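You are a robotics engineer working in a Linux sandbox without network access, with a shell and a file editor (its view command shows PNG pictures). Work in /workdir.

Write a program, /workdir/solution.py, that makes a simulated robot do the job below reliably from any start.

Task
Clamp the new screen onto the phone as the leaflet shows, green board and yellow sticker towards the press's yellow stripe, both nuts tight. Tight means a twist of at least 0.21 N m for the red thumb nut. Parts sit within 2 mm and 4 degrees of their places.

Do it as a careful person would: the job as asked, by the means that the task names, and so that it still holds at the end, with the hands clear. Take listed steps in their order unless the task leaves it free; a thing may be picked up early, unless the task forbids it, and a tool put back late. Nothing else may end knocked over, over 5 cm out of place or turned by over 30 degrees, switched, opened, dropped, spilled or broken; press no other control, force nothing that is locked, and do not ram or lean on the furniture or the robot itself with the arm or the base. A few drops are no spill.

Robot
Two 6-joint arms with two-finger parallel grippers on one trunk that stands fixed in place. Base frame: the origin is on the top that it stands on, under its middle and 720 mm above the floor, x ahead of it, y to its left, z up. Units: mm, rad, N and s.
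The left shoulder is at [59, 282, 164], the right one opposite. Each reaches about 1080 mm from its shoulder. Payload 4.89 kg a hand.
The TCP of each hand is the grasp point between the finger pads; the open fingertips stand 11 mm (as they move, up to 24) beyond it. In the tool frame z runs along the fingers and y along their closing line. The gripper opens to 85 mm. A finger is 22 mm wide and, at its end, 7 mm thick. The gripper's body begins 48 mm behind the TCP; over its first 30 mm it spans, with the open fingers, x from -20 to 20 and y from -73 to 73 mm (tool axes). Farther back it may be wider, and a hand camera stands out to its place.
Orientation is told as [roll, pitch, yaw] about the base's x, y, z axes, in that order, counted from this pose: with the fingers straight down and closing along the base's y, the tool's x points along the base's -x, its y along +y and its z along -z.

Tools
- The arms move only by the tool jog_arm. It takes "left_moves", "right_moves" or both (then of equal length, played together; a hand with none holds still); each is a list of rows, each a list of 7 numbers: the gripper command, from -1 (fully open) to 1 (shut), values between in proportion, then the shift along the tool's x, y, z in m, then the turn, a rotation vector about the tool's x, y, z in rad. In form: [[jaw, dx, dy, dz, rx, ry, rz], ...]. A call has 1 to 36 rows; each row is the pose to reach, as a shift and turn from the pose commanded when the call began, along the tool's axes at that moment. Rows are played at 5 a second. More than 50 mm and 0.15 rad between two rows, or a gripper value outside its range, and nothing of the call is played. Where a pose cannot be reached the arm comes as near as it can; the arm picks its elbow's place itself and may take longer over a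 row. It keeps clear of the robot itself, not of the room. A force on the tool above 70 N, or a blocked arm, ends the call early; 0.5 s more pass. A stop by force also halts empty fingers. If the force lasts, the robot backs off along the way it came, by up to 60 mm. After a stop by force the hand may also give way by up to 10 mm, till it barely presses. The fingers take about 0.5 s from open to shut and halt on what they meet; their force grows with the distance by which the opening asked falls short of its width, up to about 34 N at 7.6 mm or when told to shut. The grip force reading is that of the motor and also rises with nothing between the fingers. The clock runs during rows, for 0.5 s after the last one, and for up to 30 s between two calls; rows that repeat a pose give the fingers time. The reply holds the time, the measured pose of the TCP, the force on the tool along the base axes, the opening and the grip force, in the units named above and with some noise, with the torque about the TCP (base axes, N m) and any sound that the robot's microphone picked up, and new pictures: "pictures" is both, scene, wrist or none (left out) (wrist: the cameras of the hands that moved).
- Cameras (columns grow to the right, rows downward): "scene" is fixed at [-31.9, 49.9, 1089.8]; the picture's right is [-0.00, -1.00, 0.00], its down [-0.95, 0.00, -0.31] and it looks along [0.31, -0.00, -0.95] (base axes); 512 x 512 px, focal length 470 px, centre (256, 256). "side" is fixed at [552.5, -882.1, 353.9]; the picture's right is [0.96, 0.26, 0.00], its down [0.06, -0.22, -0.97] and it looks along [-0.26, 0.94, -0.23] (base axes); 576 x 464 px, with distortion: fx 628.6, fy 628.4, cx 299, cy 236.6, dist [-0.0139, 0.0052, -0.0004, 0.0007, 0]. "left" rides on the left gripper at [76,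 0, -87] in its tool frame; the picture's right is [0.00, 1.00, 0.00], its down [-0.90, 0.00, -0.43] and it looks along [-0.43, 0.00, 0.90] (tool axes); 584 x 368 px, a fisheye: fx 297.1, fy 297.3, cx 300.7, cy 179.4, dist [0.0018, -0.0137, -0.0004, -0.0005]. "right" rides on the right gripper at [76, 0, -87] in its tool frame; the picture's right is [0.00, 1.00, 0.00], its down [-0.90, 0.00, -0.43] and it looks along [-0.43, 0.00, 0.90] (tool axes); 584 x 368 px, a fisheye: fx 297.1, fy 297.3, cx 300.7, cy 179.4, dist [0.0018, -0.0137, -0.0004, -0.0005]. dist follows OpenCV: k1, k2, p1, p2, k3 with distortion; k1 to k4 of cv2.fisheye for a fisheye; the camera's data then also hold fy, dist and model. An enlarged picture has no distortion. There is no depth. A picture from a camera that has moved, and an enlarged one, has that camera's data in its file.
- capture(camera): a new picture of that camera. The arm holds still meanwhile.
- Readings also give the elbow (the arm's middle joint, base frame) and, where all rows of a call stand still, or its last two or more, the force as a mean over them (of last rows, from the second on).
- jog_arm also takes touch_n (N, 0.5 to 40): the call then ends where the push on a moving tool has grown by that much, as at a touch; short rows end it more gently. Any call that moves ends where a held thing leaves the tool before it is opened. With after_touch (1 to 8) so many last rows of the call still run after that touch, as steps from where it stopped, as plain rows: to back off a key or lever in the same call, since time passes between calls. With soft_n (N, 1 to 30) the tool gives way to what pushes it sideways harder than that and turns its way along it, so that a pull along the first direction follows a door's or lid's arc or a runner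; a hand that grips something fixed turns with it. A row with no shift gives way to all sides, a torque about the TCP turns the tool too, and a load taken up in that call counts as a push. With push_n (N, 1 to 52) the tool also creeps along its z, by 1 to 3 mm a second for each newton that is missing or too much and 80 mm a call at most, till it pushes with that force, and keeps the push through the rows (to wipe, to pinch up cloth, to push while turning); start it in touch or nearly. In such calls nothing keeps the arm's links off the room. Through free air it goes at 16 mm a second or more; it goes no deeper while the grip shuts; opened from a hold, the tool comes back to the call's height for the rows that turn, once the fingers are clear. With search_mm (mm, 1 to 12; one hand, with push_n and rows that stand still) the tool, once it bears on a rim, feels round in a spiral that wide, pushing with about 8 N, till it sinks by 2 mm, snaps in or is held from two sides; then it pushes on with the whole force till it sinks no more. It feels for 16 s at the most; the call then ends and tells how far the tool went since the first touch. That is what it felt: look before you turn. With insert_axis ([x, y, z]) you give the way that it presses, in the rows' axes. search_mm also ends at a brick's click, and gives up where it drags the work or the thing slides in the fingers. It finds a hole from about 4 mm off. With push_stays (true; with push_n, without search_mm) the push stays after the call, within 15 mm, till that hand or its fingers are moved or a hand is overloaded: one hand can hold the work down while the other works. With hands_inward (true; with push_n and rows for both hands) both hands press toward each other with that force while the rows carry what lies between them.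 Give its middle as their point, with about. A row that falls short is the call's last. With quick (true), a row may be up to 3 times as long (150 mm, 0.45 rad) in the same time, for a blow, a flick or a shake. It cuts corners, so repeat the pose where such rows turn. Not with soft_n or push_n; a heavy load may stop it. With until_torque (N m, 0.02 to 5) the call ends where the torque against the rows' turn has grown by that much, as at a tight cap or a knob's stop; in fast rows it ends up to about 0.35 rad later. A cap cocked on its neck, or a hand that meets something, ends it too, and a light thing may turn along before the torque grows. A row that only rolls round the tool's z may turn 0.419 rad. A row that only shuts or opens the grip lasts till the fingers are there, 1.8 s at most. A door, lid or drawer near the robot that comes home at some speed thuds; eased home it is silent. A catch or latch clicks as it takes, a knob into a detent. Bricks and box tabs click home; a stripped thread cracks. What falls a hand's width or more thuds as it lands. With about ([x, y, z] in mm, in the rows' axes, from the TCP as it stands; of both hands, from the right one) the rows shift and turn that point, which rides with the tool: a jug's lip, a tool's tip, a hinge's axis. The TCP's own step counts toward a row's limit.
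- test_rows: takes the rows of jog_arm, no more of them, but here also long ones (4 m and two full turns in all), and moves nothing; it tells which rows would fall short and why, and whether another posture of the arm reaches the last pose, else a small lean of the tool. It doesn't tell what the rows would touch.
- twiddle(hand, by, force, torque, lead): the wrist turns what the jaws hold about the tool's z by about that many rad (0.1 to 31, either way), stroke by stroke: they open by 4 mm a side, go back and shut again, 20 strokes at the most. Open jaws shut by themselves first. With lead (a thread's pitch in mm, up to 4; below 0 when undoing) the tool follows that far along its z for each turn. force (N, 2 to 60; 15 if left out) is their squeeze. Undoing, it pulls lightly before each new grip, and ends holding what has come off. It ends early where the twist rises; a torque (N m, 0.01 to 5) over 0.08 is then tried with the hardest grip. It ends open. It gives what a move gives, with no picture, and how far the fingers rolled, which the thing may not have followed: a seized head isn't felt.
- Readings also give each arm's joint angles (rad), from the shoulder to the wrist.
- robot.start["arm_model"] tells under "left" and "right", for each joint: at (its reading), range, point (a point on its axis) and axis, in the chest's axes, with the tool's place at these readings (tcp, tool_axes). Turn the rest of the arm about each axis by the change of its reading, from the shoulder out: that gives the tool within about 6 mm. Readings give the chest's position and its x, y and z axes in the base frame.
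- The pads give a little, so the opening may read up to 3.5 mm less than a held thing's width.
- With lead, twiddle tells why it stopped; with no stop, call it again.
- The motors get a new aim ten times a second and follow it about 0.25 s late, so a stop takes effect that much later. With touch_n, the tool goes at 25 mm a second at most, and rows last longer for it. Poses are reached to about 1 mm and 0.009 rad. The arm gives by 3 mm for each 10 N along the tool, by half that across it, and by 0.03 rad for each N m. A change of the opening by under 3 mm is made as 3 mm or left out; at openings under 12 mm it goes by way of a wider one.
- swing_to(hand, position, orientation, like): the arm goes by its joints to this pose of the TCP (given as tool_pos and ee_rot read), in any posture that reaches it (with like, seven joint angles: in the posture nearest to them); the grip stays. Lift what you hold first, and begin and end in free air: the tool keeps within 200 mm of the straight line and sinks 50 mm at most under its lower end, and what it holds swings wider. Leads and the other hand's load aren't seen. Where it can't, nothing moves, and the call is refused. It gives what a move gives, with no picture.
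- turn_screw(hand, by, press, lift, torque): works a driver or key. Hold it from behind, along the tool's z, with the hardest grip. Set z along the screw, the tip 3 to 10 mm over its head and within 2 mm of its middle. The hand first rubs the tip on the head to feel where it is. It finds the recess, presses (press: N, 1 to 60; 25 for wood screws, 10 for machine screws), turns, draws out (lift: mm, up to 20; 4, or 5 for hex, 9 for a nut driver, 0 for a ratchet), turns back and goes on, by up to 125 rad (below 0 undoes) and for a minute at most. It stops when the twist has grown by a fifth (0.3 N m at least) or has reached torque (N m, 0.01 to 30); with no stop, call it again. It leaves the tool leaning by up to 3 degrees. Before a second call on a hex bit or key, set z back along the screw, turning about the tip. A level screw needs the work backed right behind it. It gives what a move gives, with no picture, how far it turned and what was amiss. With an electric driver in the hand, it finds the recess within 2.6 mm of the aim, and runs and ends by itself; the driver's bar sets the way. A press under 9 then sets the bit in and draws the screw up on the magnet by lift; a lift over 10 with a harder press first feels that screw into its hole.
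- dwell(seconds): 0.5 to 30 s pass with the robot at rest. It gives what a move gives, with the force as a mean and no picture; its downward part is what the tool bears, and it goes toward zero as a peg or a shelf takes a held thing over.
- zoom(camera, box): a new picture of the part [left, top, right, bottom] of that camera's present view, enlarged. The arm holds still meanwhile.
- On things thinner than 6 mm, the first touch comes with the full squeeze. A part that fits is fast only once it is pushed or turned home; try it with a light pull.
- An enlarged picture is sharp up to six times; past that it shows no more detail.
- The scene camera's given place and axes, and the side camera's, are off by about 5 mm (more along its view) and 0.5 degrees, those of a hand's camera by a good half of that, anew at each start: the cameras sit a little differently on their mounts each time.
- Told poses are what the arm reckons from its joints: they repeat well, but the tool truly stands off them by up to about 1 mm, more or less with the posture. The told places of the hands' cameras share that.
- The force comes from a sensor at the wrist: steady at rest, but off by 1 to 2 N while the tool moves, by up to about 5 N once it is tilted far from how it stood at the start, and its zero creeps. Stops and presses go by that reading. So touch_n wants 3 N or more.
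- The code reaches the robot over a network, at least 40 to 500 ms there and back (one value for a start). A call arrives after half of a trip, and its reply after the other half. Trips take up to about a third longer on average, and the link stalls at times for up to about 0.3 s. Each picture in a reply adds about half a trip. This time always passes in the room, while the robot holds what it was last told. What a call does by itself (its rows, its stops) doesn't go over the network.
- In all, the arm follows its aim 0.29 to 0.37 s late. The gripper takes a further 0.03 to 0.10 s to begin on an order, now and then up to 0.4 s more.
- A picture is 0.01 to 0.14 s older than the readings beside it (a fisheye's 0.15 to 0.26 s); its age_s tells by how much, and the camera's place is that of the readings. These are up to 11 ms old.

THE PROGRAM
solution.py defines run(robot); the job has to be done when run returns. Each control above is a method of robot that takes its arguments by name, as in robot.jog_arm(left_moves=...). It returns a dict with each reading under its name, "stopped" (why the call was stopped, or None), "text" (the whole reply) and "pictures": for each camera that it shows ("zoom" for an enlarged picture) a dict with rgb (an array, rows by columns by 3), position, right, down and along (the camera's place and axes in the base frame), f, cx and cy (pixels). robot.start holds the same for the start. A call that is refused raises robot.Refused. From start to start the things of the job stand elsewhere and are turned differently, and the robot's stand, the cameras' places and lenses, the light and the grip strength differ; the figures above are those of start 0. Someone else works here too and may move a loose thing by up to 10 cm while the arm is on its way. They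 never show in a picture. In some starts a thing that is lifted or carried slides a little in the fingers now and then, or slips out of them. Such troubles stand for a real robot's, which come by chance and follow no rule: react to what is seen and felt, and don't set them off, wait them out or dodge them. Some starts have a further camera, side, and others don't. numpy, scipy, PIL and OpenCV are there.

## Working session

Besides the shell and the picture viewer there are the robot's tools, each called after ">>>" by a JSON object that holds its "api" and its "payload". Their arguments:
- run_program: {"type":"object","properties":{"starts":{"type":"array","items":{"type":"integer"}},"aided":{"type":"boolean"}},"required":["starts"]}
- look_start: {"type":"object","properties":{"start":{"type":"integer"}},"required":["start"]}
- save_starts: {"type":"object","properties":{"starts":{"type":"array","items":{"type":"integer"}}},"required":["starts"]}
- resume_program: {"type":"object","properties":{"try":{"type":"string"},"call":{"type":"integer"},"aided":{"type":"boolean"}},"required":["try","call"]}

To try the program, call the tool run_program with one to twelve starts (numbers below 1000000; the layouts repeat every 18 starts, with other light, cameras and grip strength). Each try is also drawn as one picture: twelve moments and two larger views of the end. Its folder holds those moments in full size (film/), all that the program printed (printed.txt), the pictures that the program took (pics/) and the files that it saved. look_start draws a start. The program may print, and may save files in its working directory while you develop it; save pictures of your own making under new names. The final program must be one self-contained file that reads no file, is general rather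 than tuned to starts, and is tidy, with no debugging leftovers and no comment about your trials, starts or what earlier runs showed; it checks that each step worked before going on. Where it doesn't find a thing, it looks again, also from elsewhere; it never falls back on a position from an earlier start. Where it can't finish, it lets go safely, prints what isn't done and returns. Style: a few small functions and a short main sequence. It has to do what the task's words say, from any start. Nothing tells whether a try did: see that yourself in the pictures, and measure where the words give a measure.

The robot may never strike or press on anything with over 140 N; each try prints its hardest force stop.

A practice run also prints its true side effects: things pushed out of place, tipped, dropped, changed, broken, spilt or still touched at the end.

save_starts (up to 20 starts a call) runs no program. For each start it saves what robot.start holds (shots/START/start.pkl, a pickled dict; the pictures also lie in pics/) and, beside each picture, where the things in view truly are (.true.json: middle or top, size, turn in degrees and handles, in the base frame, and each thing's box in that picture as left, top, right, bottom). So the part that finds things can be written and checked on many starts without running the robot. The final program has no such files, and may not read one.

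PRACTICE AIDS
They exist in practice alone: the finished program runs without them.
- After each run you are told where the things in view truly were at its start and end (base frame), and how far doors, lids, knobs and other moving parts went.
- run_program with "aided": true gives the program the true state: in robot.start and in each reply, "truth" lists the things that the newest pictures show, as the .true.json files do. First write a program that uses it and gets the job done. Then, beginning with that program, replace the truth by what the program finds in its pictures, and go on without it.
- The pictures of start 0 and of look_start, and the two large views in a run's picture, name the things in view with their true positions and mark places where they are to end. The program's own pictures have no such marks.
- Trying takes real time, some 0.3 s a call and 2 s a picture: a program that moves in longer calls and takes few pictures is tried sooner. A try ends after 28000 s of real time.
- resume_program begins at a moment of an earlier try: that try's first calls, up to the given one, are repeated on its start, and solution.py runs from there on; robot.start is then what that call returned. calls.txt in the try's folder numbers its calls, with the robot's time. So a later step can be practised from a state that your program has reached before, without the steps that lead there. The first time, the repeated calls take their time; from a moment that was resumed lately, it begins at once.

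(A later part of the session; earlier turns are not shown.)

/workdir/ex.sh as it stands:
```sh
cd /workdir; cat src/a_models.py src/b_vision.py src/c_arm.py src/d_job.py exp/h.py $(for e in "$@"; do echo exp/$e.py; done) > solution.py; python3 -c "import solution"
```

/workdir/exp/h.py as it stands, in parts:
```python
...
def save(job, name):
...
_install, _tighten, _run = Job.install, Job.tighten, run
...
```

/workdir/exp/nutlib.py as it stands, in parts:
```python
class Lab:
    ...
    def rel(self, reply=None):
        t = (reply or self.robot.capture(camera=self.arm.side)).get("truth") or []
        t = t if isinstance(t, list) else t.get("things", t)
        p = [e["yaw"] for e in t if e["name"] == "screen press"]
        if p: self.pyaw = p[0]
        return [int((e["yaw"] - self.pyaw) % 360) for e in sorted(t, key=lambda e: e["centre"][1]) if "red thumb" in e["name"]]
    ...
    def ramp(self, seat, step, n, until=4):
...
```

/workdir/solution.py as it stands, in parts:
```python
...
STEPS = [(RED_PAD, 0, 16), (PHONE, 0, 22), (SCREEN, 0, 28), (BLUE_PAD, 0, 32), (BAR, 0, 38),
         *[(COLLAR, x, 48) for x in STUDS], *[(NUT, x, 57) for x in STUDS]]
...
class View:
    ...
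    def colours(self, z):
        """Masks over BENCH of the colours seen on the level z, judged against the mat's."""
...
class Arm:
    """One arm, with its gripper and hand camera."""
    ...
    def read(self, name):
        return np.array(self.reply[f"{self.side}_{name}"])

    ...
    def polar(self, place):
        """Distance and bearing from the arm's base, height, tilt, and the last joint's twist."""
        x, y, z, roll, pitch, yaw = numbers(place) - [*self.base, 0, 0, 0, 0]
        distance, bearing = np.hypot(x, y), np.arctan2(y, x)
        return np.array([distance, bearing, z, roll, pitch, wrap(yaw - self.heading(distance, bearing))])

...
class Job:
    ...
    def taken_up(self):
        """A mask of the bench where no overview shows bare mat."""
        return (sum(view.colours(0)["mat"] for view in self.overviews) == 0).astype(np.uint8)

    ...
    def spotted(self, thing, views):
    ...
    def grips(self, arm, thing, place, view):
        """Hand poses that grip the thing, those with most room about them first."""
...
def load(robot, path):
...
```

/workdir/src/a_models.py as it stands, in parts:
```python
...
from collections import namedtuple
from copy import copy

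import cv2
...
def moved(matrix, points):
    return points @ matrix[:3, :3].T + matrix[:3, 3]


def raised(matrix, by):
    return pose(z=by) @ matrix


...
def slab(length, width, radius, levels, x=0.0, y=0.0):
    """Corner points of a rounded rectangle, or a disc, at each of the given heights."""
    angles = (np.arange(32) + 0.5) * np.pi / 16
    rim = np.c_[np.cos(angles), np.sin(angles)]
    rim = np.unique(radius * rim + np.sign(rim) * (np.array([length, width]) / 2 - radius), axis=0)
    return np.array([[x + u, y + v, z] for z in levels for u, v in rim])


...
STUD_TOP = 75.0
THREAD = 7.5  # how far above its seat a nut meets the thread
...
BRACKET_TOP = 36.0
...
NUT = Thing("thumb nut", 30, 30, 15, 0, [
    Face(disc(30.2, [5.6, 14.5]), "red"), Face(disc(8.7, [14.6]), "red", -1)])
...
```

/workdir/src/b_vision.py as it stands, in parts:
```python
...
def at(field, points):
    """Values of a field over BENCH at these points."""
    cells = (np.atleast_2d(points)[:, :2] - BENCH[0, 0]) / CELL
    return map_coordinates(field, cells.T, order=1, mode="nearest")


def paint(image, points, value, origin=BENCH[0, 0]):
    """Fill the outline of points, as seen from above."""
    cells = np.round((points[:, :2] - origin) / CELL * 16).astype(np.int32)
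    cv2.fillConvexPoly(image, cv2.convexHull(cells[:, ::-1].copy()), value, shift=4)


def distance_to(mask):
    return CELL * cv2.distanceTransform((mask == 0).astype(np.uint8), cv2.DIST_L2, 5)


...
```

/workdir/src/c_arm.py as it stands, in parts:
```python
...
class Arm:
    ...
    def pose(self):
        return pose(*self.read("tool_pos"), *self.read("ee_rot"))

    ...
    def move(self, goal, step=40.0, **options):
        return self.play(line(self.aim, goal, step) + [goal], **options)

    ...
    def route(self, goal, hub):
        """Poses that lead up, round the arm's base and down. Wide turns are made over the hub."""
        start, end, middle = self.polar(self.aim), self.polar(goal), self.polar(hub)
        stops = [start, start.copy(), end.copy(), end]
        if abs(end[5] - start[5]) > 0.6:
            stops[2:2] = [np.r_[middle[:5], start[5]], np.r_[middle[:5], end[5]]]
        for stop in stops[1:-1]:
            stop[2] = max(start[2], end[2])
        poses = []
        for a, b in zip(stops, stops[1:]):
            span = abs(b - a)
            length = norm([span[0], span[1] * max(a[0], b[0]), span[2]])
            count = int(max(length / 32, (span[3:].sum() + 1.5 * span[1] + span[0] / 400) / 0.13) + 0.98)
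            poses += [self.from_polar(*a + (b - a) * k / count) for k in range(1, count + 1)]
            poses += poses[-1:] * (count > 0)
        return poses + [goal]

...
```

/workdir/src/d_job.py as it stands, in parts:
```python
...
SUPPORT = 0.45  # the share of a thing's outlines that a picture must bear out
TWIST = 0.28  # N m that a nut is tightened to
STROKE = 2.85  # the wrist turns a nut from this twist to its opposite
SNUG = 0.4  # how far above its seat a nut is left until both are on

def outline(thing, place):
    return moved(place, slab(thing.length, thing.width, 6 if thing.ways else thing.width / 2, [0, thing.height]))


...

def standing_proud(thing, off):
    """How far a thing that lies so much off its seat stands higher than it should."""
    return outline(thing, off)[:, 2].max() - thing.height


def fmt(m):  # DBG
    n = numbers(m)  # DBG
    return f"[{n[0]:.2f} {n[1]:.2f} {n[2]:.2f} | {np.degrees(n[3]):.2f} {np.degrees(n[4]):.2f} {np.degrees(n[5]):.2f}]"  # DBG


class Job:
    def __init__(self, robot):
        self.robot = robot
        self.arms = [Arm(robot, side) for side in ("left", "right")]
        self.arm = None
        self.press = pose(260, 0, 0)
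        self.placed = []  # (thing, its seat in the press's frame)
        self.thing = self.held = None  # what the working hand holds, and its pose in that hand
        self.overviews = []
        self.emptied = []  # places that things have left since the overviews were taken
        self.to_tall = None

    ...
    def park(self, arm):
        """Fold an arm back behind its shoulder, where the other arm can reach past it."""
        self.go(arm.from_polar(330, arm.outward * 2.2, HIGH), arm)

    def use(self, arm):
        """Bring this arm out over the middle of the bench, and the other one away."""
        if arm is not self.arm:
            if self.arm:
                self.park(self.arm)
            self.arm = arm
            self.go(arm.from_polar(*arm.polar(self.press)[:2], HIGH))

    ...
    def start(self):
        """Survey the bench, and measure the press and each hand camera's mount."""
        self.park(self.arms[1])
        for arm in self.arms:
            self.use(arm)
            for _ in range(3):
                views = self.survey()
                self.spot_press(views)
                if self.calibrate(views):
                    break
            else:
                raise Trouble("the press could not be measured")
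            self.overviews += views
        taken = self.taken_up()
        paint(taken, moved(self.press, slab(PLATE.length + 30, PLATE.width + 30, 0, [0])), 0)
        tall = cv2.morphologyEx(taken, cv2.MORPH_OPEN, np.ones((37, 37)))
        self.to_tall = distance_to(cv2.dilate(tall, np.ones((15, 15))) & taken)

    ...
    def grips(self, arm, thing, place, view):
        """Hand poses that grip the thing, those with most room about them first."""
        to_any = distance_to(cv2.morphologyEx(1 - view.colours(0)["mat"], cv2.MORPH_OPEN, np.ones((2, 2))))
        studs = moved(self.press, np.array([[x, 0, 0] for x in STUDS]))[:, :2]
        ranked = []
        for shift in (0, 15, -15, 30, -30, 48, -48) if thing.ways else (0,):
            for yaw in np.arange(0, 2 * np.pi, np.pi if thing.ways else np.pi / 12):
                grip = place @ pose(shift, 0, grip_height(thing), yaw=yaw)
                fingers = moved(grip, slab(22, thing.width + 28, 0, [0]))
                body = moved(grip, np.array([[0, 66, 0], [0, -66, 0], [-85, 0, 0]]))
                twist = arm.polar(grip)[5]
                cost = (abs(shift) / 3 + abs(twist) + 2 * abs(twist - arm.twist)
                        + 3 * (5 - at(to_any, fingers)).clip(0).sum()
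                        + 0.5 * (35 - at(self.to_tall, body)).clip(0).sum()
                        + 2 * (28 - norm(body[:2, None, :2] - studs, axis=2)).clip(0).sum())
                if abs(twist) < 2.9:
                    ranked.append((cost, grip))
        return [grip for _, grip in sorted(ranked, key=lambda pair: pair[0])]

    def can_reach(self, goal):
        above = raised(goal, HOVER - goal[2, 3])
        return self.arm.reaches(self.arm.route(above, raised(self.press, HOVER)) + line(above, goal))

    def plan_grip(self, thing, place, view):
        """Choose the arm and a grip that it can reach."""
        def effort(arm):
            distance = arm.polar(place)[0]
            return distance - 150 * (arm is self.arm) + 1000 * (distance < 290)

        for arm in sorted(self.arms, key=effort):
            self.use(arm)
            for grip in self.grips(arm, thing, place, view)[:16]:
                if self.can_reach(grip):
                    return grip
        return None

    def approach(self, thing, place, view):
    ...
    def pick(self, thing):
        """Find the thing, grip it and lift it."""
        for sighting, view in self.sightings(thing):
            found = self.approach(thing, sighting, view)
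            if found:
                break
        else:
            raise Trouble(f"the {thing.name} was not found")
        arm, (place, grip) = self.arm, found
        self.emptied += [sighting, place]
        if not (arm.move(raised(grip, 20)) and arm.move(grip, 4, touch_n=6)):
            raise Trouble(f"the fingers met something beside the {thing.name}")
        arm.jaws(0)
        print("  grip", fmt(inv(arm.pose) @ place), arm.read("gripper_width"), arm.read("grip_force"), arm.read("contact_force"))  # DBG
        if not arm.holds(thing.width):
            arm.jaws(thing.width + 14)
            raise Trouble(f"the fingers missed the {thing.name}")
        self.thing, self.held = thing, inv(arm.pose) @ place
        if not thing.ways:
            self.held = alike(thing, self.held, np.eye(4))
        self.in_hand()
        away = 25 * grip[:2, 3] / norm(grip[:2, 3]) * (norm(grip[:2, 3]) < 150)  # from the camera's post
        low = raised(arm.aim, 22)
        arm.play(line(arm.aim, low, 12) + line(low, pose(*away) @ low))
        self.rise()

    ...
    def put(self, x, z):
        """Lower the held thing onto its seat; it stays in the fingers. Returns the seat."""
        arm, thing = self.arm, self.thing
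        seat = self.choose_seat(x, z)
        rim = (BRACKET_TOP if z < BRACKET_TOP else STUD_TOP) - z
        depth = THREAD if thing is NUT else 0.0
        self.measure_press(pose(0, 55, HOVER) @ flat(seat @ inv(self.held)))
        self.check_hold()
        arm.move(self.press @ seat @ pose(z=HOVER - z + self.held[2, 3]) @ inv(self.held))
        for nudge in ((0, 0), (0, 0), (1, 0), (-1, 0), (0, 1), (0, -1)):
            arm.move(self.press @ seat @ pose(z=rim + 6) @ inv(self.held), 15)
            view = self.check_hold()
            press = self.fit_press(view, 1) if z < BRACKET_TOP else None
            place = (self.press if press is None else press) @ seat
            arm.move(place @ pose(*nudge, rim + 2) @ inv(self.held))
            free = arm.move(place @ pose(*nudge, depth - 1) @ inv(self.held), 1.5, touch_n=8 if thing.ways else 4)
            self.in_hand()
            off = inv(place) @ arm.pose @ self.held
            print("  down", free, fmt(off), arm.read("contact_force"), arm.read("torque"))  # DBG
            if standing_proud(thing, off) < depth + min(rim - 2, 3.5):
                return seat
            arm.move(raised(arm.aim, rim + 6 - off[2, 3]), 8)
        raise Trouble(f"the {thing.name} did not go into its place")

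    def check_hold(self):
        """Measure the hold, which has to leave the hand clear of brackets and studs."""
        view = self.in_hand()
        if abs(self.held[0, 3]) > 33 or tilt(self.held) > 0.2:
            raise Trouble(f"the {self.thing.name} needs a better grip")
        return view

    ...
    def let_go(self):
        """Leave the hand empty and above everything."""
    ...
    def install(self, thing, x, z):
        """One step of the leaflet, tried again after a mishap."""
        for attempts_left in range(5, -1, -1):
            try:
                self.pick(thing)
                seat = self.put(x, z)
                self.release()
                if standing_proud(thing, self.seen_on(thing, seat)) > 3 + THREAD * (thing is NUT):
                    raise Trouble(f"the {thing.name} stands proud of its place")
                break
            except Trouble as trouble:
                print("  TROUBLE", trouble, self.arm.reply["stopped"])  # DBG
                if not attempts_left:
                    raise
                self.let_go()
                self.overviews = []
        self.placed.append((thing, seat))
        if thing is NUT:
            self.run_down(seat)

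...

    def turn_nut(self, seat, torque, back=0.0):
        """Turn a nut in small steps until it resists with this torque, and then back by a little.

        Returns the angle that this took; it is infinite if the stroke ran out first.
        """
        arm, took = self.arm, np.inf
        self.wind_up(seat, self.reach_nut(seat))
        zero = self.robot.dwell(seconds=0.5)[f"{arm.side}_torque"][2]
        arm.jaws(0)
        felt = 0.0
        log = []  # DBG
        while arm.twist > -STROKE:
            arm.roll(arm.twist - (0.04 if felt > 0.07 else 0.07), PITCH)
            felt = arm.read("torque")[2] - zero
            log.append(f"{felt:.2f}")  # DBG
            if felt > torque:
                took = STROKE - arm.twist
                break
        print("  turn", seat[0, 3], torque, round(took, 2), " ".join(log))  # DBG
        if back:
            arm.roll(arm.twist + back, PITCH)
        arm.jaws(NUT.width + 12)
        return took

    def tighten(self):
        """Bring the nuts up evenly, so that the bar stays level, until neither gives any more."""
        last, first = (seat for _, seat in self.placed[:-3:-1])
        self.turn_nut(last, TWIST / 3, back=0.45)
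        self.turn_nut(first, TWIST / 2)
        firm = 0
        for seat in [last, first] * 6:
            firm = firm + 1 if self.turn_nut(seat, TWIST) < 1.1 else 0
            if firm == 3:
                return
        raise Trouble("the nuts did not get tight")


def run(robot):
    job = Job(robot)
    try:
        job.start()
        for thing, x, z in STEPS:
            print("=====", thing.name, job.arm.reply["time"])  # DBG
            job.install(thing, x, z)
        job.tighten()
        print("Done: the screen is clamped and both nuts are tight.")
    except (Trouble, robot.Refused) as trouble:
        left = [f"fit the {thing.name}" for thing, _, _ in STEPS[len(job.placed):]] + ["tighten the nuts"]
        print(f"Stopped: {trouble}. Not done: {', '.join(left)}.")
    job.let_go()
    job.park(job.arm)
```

```bash
cd /workdir && sed -n '/===== red/,/===== screen/p' runs/023_start13/printed.txt | cut -c1-150 | grep -v "press \[" ; grep -B8 -A8 "beside the collar" runs/023_start13/printed.txt | cut -c1-170; python3 - <<'E'
import glob,pickle,numpy as np
from solution import *
e=[]
for f in glob.glob('runs/023*/state_*.pkl'):
    c,st=pickle.load(open(f,'rb'))
    for d in st['arms']:
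        a=Arm.__new__(Arm); a.__dict__.update(d)
        e.append((round(a.polar(a.pose)[0]),round(float(a.polar(a.pose)[5]+a.read('joint angles')[-1]),3)))
print(sorted(set(e)))
E
```

```text
===== red pad 130.4
saved 0 at call 39
  sighting [152.00 288.00 0.00 | 0.00 0.00 45.00] 0.88
  hover right [('[152.95 288.04 0.22 | -0.00 -0.05 42.26]', 1.0), ('[152.93 288.03 0.19 | -0.01 -0.08 42.26]', 1.0)]
  low [152.64 287.88 0.40 | -0.07 -0.10 42.38] 1.0
  grip [-48.62 -0.01 -21.01 | 0.04 -0.21 -179.94] 55.5 37.5 [ 0.2 -0.7  2.6]
  in hand [-48.73 -0.12 -21.55 | 0.03 -0.25 179.73] 0.87 55.5 
  in hand [-48.44 -0.11 -21.90 | -0.01 -0.26 179.75] 0.85 55.5 
  TROUBLE the red pad needs a better grip None
  laid [170.30 188.60 21.70 | 0.00 -0.11 90.13] [ 0.  -2.   8.2]
  sighting [172.00 138.00 0.00 | 0.00 0.00 90.00] 0.86
  hover left [('[169.99 139.94 -0.13 | 0.12 -0.12 89.97]', 1.0), ('[169.99 139.94 -0.13 | 0.13 -0.12 89.97]', 1.0)]
  low [169.99 139.94 -0.13 | 0.13 -0.12 89.97] 0.0
  hover left [('[182.69 186.19 -0.08 | -0.01 0.26 89.75]', 0.49), ('[182.70 188.04 -0.03 | -0.03 -0.01 89.74]', 0.48)]
  hover right [('[183.75 234.15 -0.12 | 0.02 0.41 89.75]', 1.0), ('[183.75 234.15 -0.12 | 0.03 0.41 89.75]', 1.0)]
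  hover right [('[183.46 233.56 0.01 | 0.07 0.12 89.73]', 1.0), ('[183.46 233.55 0.02 | 0.08 0.13 89.73]', 1.0)]
  low [183.48 233.84 0.21 | 0.06 0.20 89.75] 1.0
  grip [-0.36 0.15 -22.19 | -0.11 0.20 -0.15] 55.5 37.5 [ 0.4 -1.1  2.6]
  in hand [0.15 -0.34 -22.20 | -0.10 0.16 -0.16] 0.88 55.5 
  in hand [-0.31 -0.33 -21.99 | -0.11 0.04 -0.16] 0.89 55.5 
  in hand [0.17 -0.36 -22.15 | -0.12 0.13 -0.16] 0.85 55.5 
  in hand [0.31 -0.33 -22.36 | -0.16 0.14 -0.15] 0.76 55.5 
  down True [0.28 0.07 0.03 | -0.02 0.01 -0.07] [ 0.  -0.7  3.5] [-0.07  0.13  0.03]
  seated [0.04 -0.10 -0.16 | 0.02 0.50 -0.15] 0.86
===== phone body 306.1
saved 1 at call 128
  sighting [330.00 276.00 0.00 | 0.00 0.00 -25.00] 0.51
  hover left [('[330.58 276.37 -0.02 | -0.03 -0.03 -22.58]', 0.98), ('[330.58 276.37 -0.03 | -0.03 -0.03 -22.58]', 0.98)]
  low [330.76 276.58 -0.03 | 0.00 -0.07 -22.52] 1.0
  grip [-47.95 0.04 -21.73 | 0.00 0.04 -0.00] 57.9 37.5 [ 0.7  0.  -0.8]
  in hand [-48.18 -0.06 -21.61 | -0.01 0.03 0.01] 0.98 57.9 
  in hand [-48.17 -0.06 -21.64 | -0.03 0.02 0.00] 0.87 57.9 
  TROUBLE the phone body needs a better grip None
  KEY 156 jog_arm stopped in row 24 (left hand) the force on the tool changed by as much as was asked; the commanded pose now lies on the row's line, 
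  laid [170.20 -68.60 21.90 | 0.00 0.11 -89.90] [1.1 0.1 0. ]
  sighting [170.00 -18.00 0.00 | 0.00 0.00 -90.00] 0.59
  hover left [('[169.61 -20.62 0.31 | -0.12 -0.32 -90.07]', 0.98), ('[169.61 -20.62 0.32 | -0.09 -0.32 -90.06]', 0.97)]
  low [170.02 -20.52 0.20 | -0.05 -0.14 -89.99] 0.99
  grip [-0.33 0.26 -21.50 | 0.07 -0.03 0.02] 57.9 36.9 [ 1.   0.7 -0.4]
  in hand [-0.13 -0.06 -21.51 | 0.08 -0.08 -0.02] 0.98 57.9 
  in hand [-0.03 -0.07 -21.61 | 0.09 -0.13 -0.01] 0.93 57.9 
  in hand [-0.11 -0.04 -21.52 | 0.09 -0.09 -0.02] 0.82 57.9 
  in hand [-0.02 -0.04 -21.63 | 0.08 -0.16 -0.03] 0.88 57.9 
  down True [0.08 -0.21 -0.19 | 0.04 -0.14 0.01] [ 0.4 -0.1  0.9] [0.05 0.1  0.04]
  seated [-0.42 -0.40 -0.02 | 0.03 -0.08 -0.03] 0.87
===== screen 460.9
  press [-0.08 0.08 0.13 | 0.00 0.01 0.01] 0.93
  seated [-0.22 0.12 0.07 | 0.26 -0.65 -0.00] 0.8
===== collar 653.6
saved 6 at call 308
  sighting [542.00 -182.00 0.00 | 0.00 0.00 0.00] 0.67
  hover right [('[543.71 -180.82 -0.16 | -0.20 0.01 2.71]', 0.64), ('[543.68 -180.82 -0.29 | -0.15 0.07 -2.56]', 0.65)]
  low [543.67 -181.30 -0.09 | -0.19 0.12 -1.95] 1.0
  KEY 315 jog_arm stopped in row 7 (right hand) the force on the tool changed by as much as was asked; the commanded pose now lies on the row's line, as far along as the 
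  TROUBLE the fingers met something beside the collar stopped in row 7 (right hand): the force on the tool changed by as much as was asked; the commanded pose now lies on
  sighting [542.00 -180.00 0.00 | 0.00 0.00 0.00] 0.8
  hover right [('[543.72 -180.77 -0.21 | -0.16 0.08 -2.59]', 0.73), ('[543.64 -180.73 -0.03 | -0.03 0.14 39.97]', 0.76)]
  low [543.65 -180.98 0.01 | -0.20 0.04 -1.83] 0.95
  grip [0.11 0.14 -26.49 | -0.09 0.08 -104.79] 21.6 37.9 [ 0.9 -1.   0.8]
  in hand [0.25 -0.29 -26.59 | 0.11 -0.35 -0.00] 0.8 21.6 
  press [0.24 -0.15 -0.18 | 0.01 -0.03 -0.07] 0.96
  in hand [0.62 -0.36 -27.03 | 0.07 -1.57 -0.00] 0.81 21.6 
  in hand [0.63 -0.37 -27.06 | 0.06 -1.46 -0.00] 0.81 21.6 
[(329, 0.013), (329, 0.014), (329, 0.015), (329, 0.019), (330, 0.004), (330, 0.008), (330, 0.009), (330, 0.011), (330, 0.013), (330, 0.018), (359, 4.24), (430, 4.604), (430, 4.621), (431, 4.615), (431, 4.619), (431, 4.621), (432, 4.615), (445, 0.009), (445, 0.01), (447, 0.007), (447, 0.01), (460, 0.01), (461, 0.01), (474, 0.009), (479, -1.488), (507, 0.009), (511, 0.007), (511, 0.008), (511, 0.009), (511, 0.012), (512, 0.01), (539, 0.007), (570, 0.007), (572, 0.006), (573, 0.009), (589, 0.003), (590, 0.006), (604, 0.008), (605, 0.006)]
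```

```bash
cd /workdir && cat > t_cost.py <<'E'
import sys,pickle,numpy as np
from solution import *
class R: start=None; Refused=Exception
job=load(R,sys.argv[1])
thing=STEPS[len(job.placed)][0]
place,view=next(job.spotted(thing,job.overviews))
print([a.base for a in job.arms],[a.polar(place)[0] for a in job.arms], job.arm.side)
for arm in job.arms:
    print(arm.side,[(round((inv(place)@g)[0,3]), round(arm.polar(g)[5],1), round(arm.polar(g)[0])) for g in job.grips(arm,thing,place,view)[:8]])
t=job.taken_up()*100+(job.to_tall==0)*155
im=np.dstack([t,view.colours(0)['mat']*120,t*0]).astype(np.uint8)[::-1,::-1]
cv2.imwrite('v/cost.png',cv2.resize(im,None,fx=1.5,fy=1.5))
E
python3 t_cost.py runs/023_start13/state_1.pkl; sed -n 129,150p runs/023_start13/calls.txt | tr '\n' ';'
```

```text
  sighting [330.00 276.00 0.00 | 0.00 0.00 -25.00] 0.51
[array([ 60., 420.]), array([  60., -420.])] [np.float64(306.0), np.float64(746.5360004715111)] right
left [(48, np.float64(-0.4), 354), (-15, np.float64(-0.4), 291), (30, np.float64(-0.4), 336), (48, np.float64(2.8), 354), (0, np.float64(-0.4), 306), (-48, np.float64(-0.5), 258), (-30, np.float64(-0.5), 276), (-15, np.float64(2.7), 291)]
right [(48, np.float64(1.8), 745), (48, np.float64(-1.4), 745), (-15, np.float64(1.7), 748), (30, np.float64(1.7), 745), (-15, np.float64(-1.5), 748), (0, np.float64(1.7), 747), (30, np.float64(-1.4), 745), (-48, np.float64(1.6), 751)]
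129 320.1 s jog_arm;130 325.7 s jog_arm;131 331.3 s jog_arm;132 332.8 s jog_arm;133 338.4 s jog_arm;134 343.8 s jog_arm;135 344.0 s test_rows;136 349.1 s jog_arm;137 349.3 s capture;138 354.7 s jog_arm;139 354.8 s zoom;140 356.1 s jog_arm;141 358.3 s jog_arm;142 359.9 s jog_arm;143 360.0 s zoom;144 361.5 s jog_arm;145 363.3 s jog_arm;146 368.8 s jog_arm;147 371.8 s jog_arm;148 372.0 s zoom;149 372.2 s zoom;150 373.5 s jog_arm;
```

View /workdir/v/cost.png

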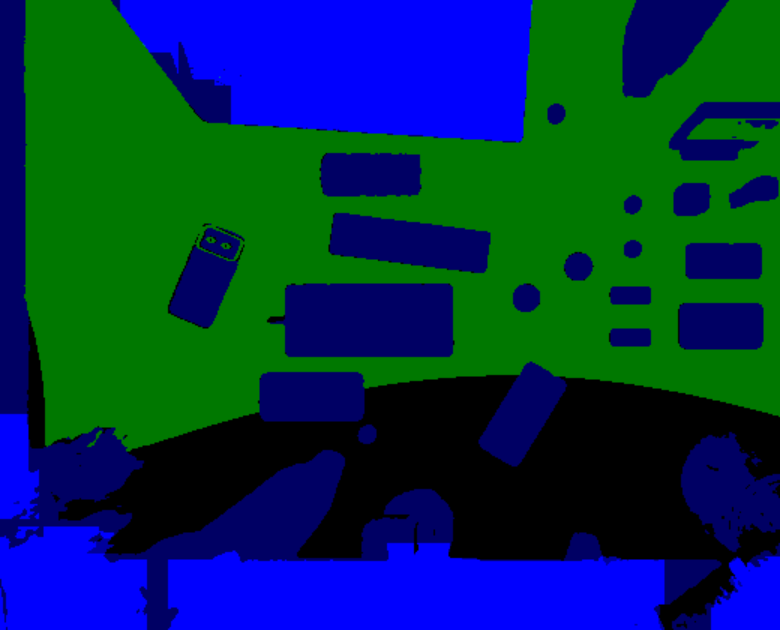

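```bash
cd /workdir && cat >> t_cost.py <<'E'
to_any = distance_to(cv2.morphologyEx(1 - view.colours(0)["mat"], cv2.MORPH_OPEN, np.ones((2, 2))))
for shift in (0,15,-15,48):
    grip=place@pose(shift,0,20)
    f=moved(grip, slab(22, thing.width + 28, 0, [0]))
    print(shift,np.round(f[:,:2]).tolist(),at(to_any,f).round(1))
E
python3 t_cost.py runs/023_start13/state_1.pkl | tail -4
```

```text
0 [[302.0, 242.0], [338.0, 320.0], [322.0, 232.0], [358.0, 310.0]] [20.7  1.7 21.2  0.5]
15 [[315.0, 235.0], [352.0, 313.0], [335.0, 226.0], [372.0, 304.0]] [21.2  1.3 21.3  0. ]
-15 [[288.0, 248.0], [325.0, 326.0], [308.0, 239.0], [345.0, 317.0]] [20.3  2.2 20.7  2.4]
48 [[345.0, 221.0], [382.0, 299.0], [365.0, 212.0], [402.0, 290.0]] [23.9  6.5 31.6  8.2]
```

```bash
cd /workdir && python3 - <<'E'
p='src/d_job.py'; s=open(p).read()
def rep(a,b):
    global s
    assert s.count(a)==1,(a,s.count(a))
    s=s.replace(a,b)
rep('''        """Hand poses that grip the thing, those with most room about them first."""
        to_any = distance_to(cv2.morphologyEx(1 - view.colours(0)["mat"], cv2.MORPH_OPEN, np.ones((2, 2))))
''','''        """(cost, hand pose) of each way to grip the thing, those with most room about them first."""
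        others = cv2.morphologyEx(1 - view.colours(0)["mat"], cv2.MORPH_OPEN, np.ones((2, 2)))
        eye, own = view.camera[:3, 3], outline(thing, place, margin=3)
        paint(others, eye + (own - eye) * eye[2] / (eye[2] - own[:, 2:]), 0)
        to_any = distance_to(others)
''')
rep('''cost = (abs(shift) / 3 + abs(twist)''','''cost = (abs(shift) / 3 + 20 * (abs(shift) > OFF_CENTRE) + abs(twist)''')
rep('''        return [grip for _, grip in sorted(ranked, key=lambda pair: pair[0])]''','''        return sorted(ranked, key=lambda pair: pair[0])''')
rep('''        """Choose the arm and a grip that it can reach."""''','''        """Choose the arm and a grip that it can reach; awkward grips come last."""''')
rep('''        for arm in sorted(self.arms, key=effort):
            self.use(arm)
            for grip in self.grips(arm, thing, place, view)[:16]:
                if self.can_reach(grip):
                    return grip
        return None
''','''        for low, high in ((0, 30), (30, np.inf)):
            for arm in sorted(self.arms, key=effort):
                for cost, grip in self.grips(arm, thing, place, view)[:16]:
                    if low <= cost < high:
                        self.use(arm)
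                        if self.can_reach(grip):
                            print("  plan", arm.side, round(cost), round((inv(place) @ grip)[0, 3]))  # DBG
                            return grip
        return None
''')
rep('''def outline(thing, place):
    return moved(place, slab(thing.length, thing.width, 6 if thing.ways else thing.width / 2, [0, thing.height]))
''','''def outline(thing, place, margin=0.0):
    length, width = thing.length + 2 * margin, thing.width + 2 * margin
    return moved(place, slab(length, width, 6 if thing.ways else width / 2, [0, thing.height]))
''')
rep('''abs(self.held[0, 3]) > 33 or''','''abs(self.held[0, 3]) > OFF_CENTRE or''')
rep('''TWIST = 0.28  # N m that a nut is tightened to
''','''OFF_CENTRE = 33.0  # the fingers pass between the brackets if they grip within this of the middle
TIGHT = (0.27, 0.35)  # N m that a nut is tightened to, with a weak grip and with a strong one
''')
rep('''        if not (arm.move(raised(grip, 20)) and arm.move(grip, 4, touch_n=6)):
''','''        if arm.move(raised(grip, 20)):
            arm.move(grip, 4, touch_n=6)
        if arm.aim[2, 3] > grip[2, 3] + 1.5:
''')
rep('''def standing_proud(thing, off):
    """How far a thing that lies so much off its seat stands higher than it should."""
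    return outline(thing, off)[:, 2].max() - thing.height
''','''def standing_proud(thing, off):
    """How much higher than it should a thing stands that lies so far off its seat."""
    return outline(thing, off)[:, 2].max() - thing.height - THREAD * (thing is NUT)


def rim_above(z):
    """How far the brackets or studs that take a part stand above its seat at this height."""
    return (BRACKET_TOP if z < BRACKET_TOP else STUD_TOP) - z
''')
rep('''        rim = (BRACKET_TOP if z < BRACKET_TOP else STUD_TOP) - z
        depth = THREAD if thing is NUT else 0.0
''','''        rim, depth = rim_above(z), THREAD * (thing is NUT)
''')
rep("< depth + min(rim - 2, 3.5)","< min(rim - 2, 3.5)")
rep("> 3 + THREAD * (thing is NUT):","> min(rim_above(z) - 1, 6):")
rep('''    def turn_nut(self, seat, torque, back=0.0):
        """Turn a nut in small steps until it resists with this torque, and then back by a little.
''','''    def turn_nut(self, seat, share=1.0, back=0.0):
        """Turn a nut in small steps until it resists with this share of a tight nut's torque.
''')
rep('''        felt = 0.0
''','''        felt, torque = 0.0, share * np.clip(0.014 * arm.read("grip_force"), *TIGHT)
''')
rep('seat[0, 3], torque, round','seat[0, 3], round(torque, 2), round')
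rep("self.turn_nut(last, TWIST / 3, back=0.45)","self.turn_nut(last, 0.3, back=0.45)")
rep("self.turn_nut(first, TWIST / 2)","self.turn_nut(first, 0.5)")
rep("self.turn_nut(seat, TWIST)","self.turn_nut(seat)")
rep('''        self.arm = None
''','''        self.arm = self.arms[1]
''')
rep('''            if self.arm:
                self.park(self.arm)
''','''            self.park(self.arm)
''')
rep('''        self.park(self.arms[1])
''','')
rep('''    job.let_go()
    job.park(job.arm)
''','''    with suppress(Trouble, robot.Refused):
        job.let_go()
        job.park(job.arm)
''')
open(p,'w').write(s)
p='src/a_models.py'; s=open(p).read()
rep("from copy import copy\n","from contextlib import suppress\nfrom copy import copy\n")
open(p,'w').write(s)
p='src/c_arm.py'; s=open(p).read()
rep('''        stops = [start, start.copy(), end.copy(), end]
        if abs(end[5] - start[5]) > 0.6:
            stops[2:2] = [np.r_[middle[:5], start[5]], np.r_[middle[:5], end[5]]]
''','''        twist = start[5].clip(-2.75, 2.75)
        stops = [start, np.r_[start[:5], twist], end.copy(), end]
        if abs(end[5] - twist) > 0.6:
            stops[2:2] = [np.r_[middle[:5], twist], np.r_[middle[:5], end[5]]]
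''')
open(p,'w').write(s)
E
cat > exp/e14.py <<'E'

def tighten(job):
    save(job, 9)
    lab = Lab.__new__(Lab); lab.job, lab.arm, lab.robot = job, job.arm, job.robot
    m, p = [s for _, s in job.placed[:-3:-1]]
    turn = job.turn_nut
    def turn_nut(*a, **k):
        r = turn(*a, **k); print("->", lab.rel(), lab.pyaw, fmt(job.press), job.arm.reply["time"]); return r
    job.turn_nut = turn_nut
    _tighten(job)
    lab.ramp(m, -0.03, 30, 4)
    lab.ramp(p, -0.03, 30, 4)
Job.tighten = tighten
E
cat > rs.py <<'E'
import sys,glob,re
for d in sorted(glob.glob(f'/workdir/runs/{sys.argv[1]}*')):
    t=open(d+'/printed.txt').read().split('\n')
    print('##',d.split('/')[-1])
    step=''; n=0
    for l in t:
        if l.startswith('====='): step=l[6:]; n=0
        if l.startswith('  down'):
            n+=1
            if n>1: print('  [%s] again'%step,l[:70])
        if l.startswith('  turn'): w=l.split(); print(' '.join(w[:4]),'..',' '.join(w[4:][-7:]))
        elif re.match(r'  (TROUBLE|STOP|laid)|Stopped|Done|Traceback|\w*Error|RAMP|->',l) or ('  KEY' in l and 'as was asked' not in l and 'dwell' not in l) or '  stroke False' in l or (l.startswith('  plan') and int(l.split()[2])>=30): print(('[%s]'%step if l.startswith('  ') else '')+l[:260 if l.startswith('RAMP') else 130])
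E
bash ex.sh nutlib e14
```

```text
(no output)
```

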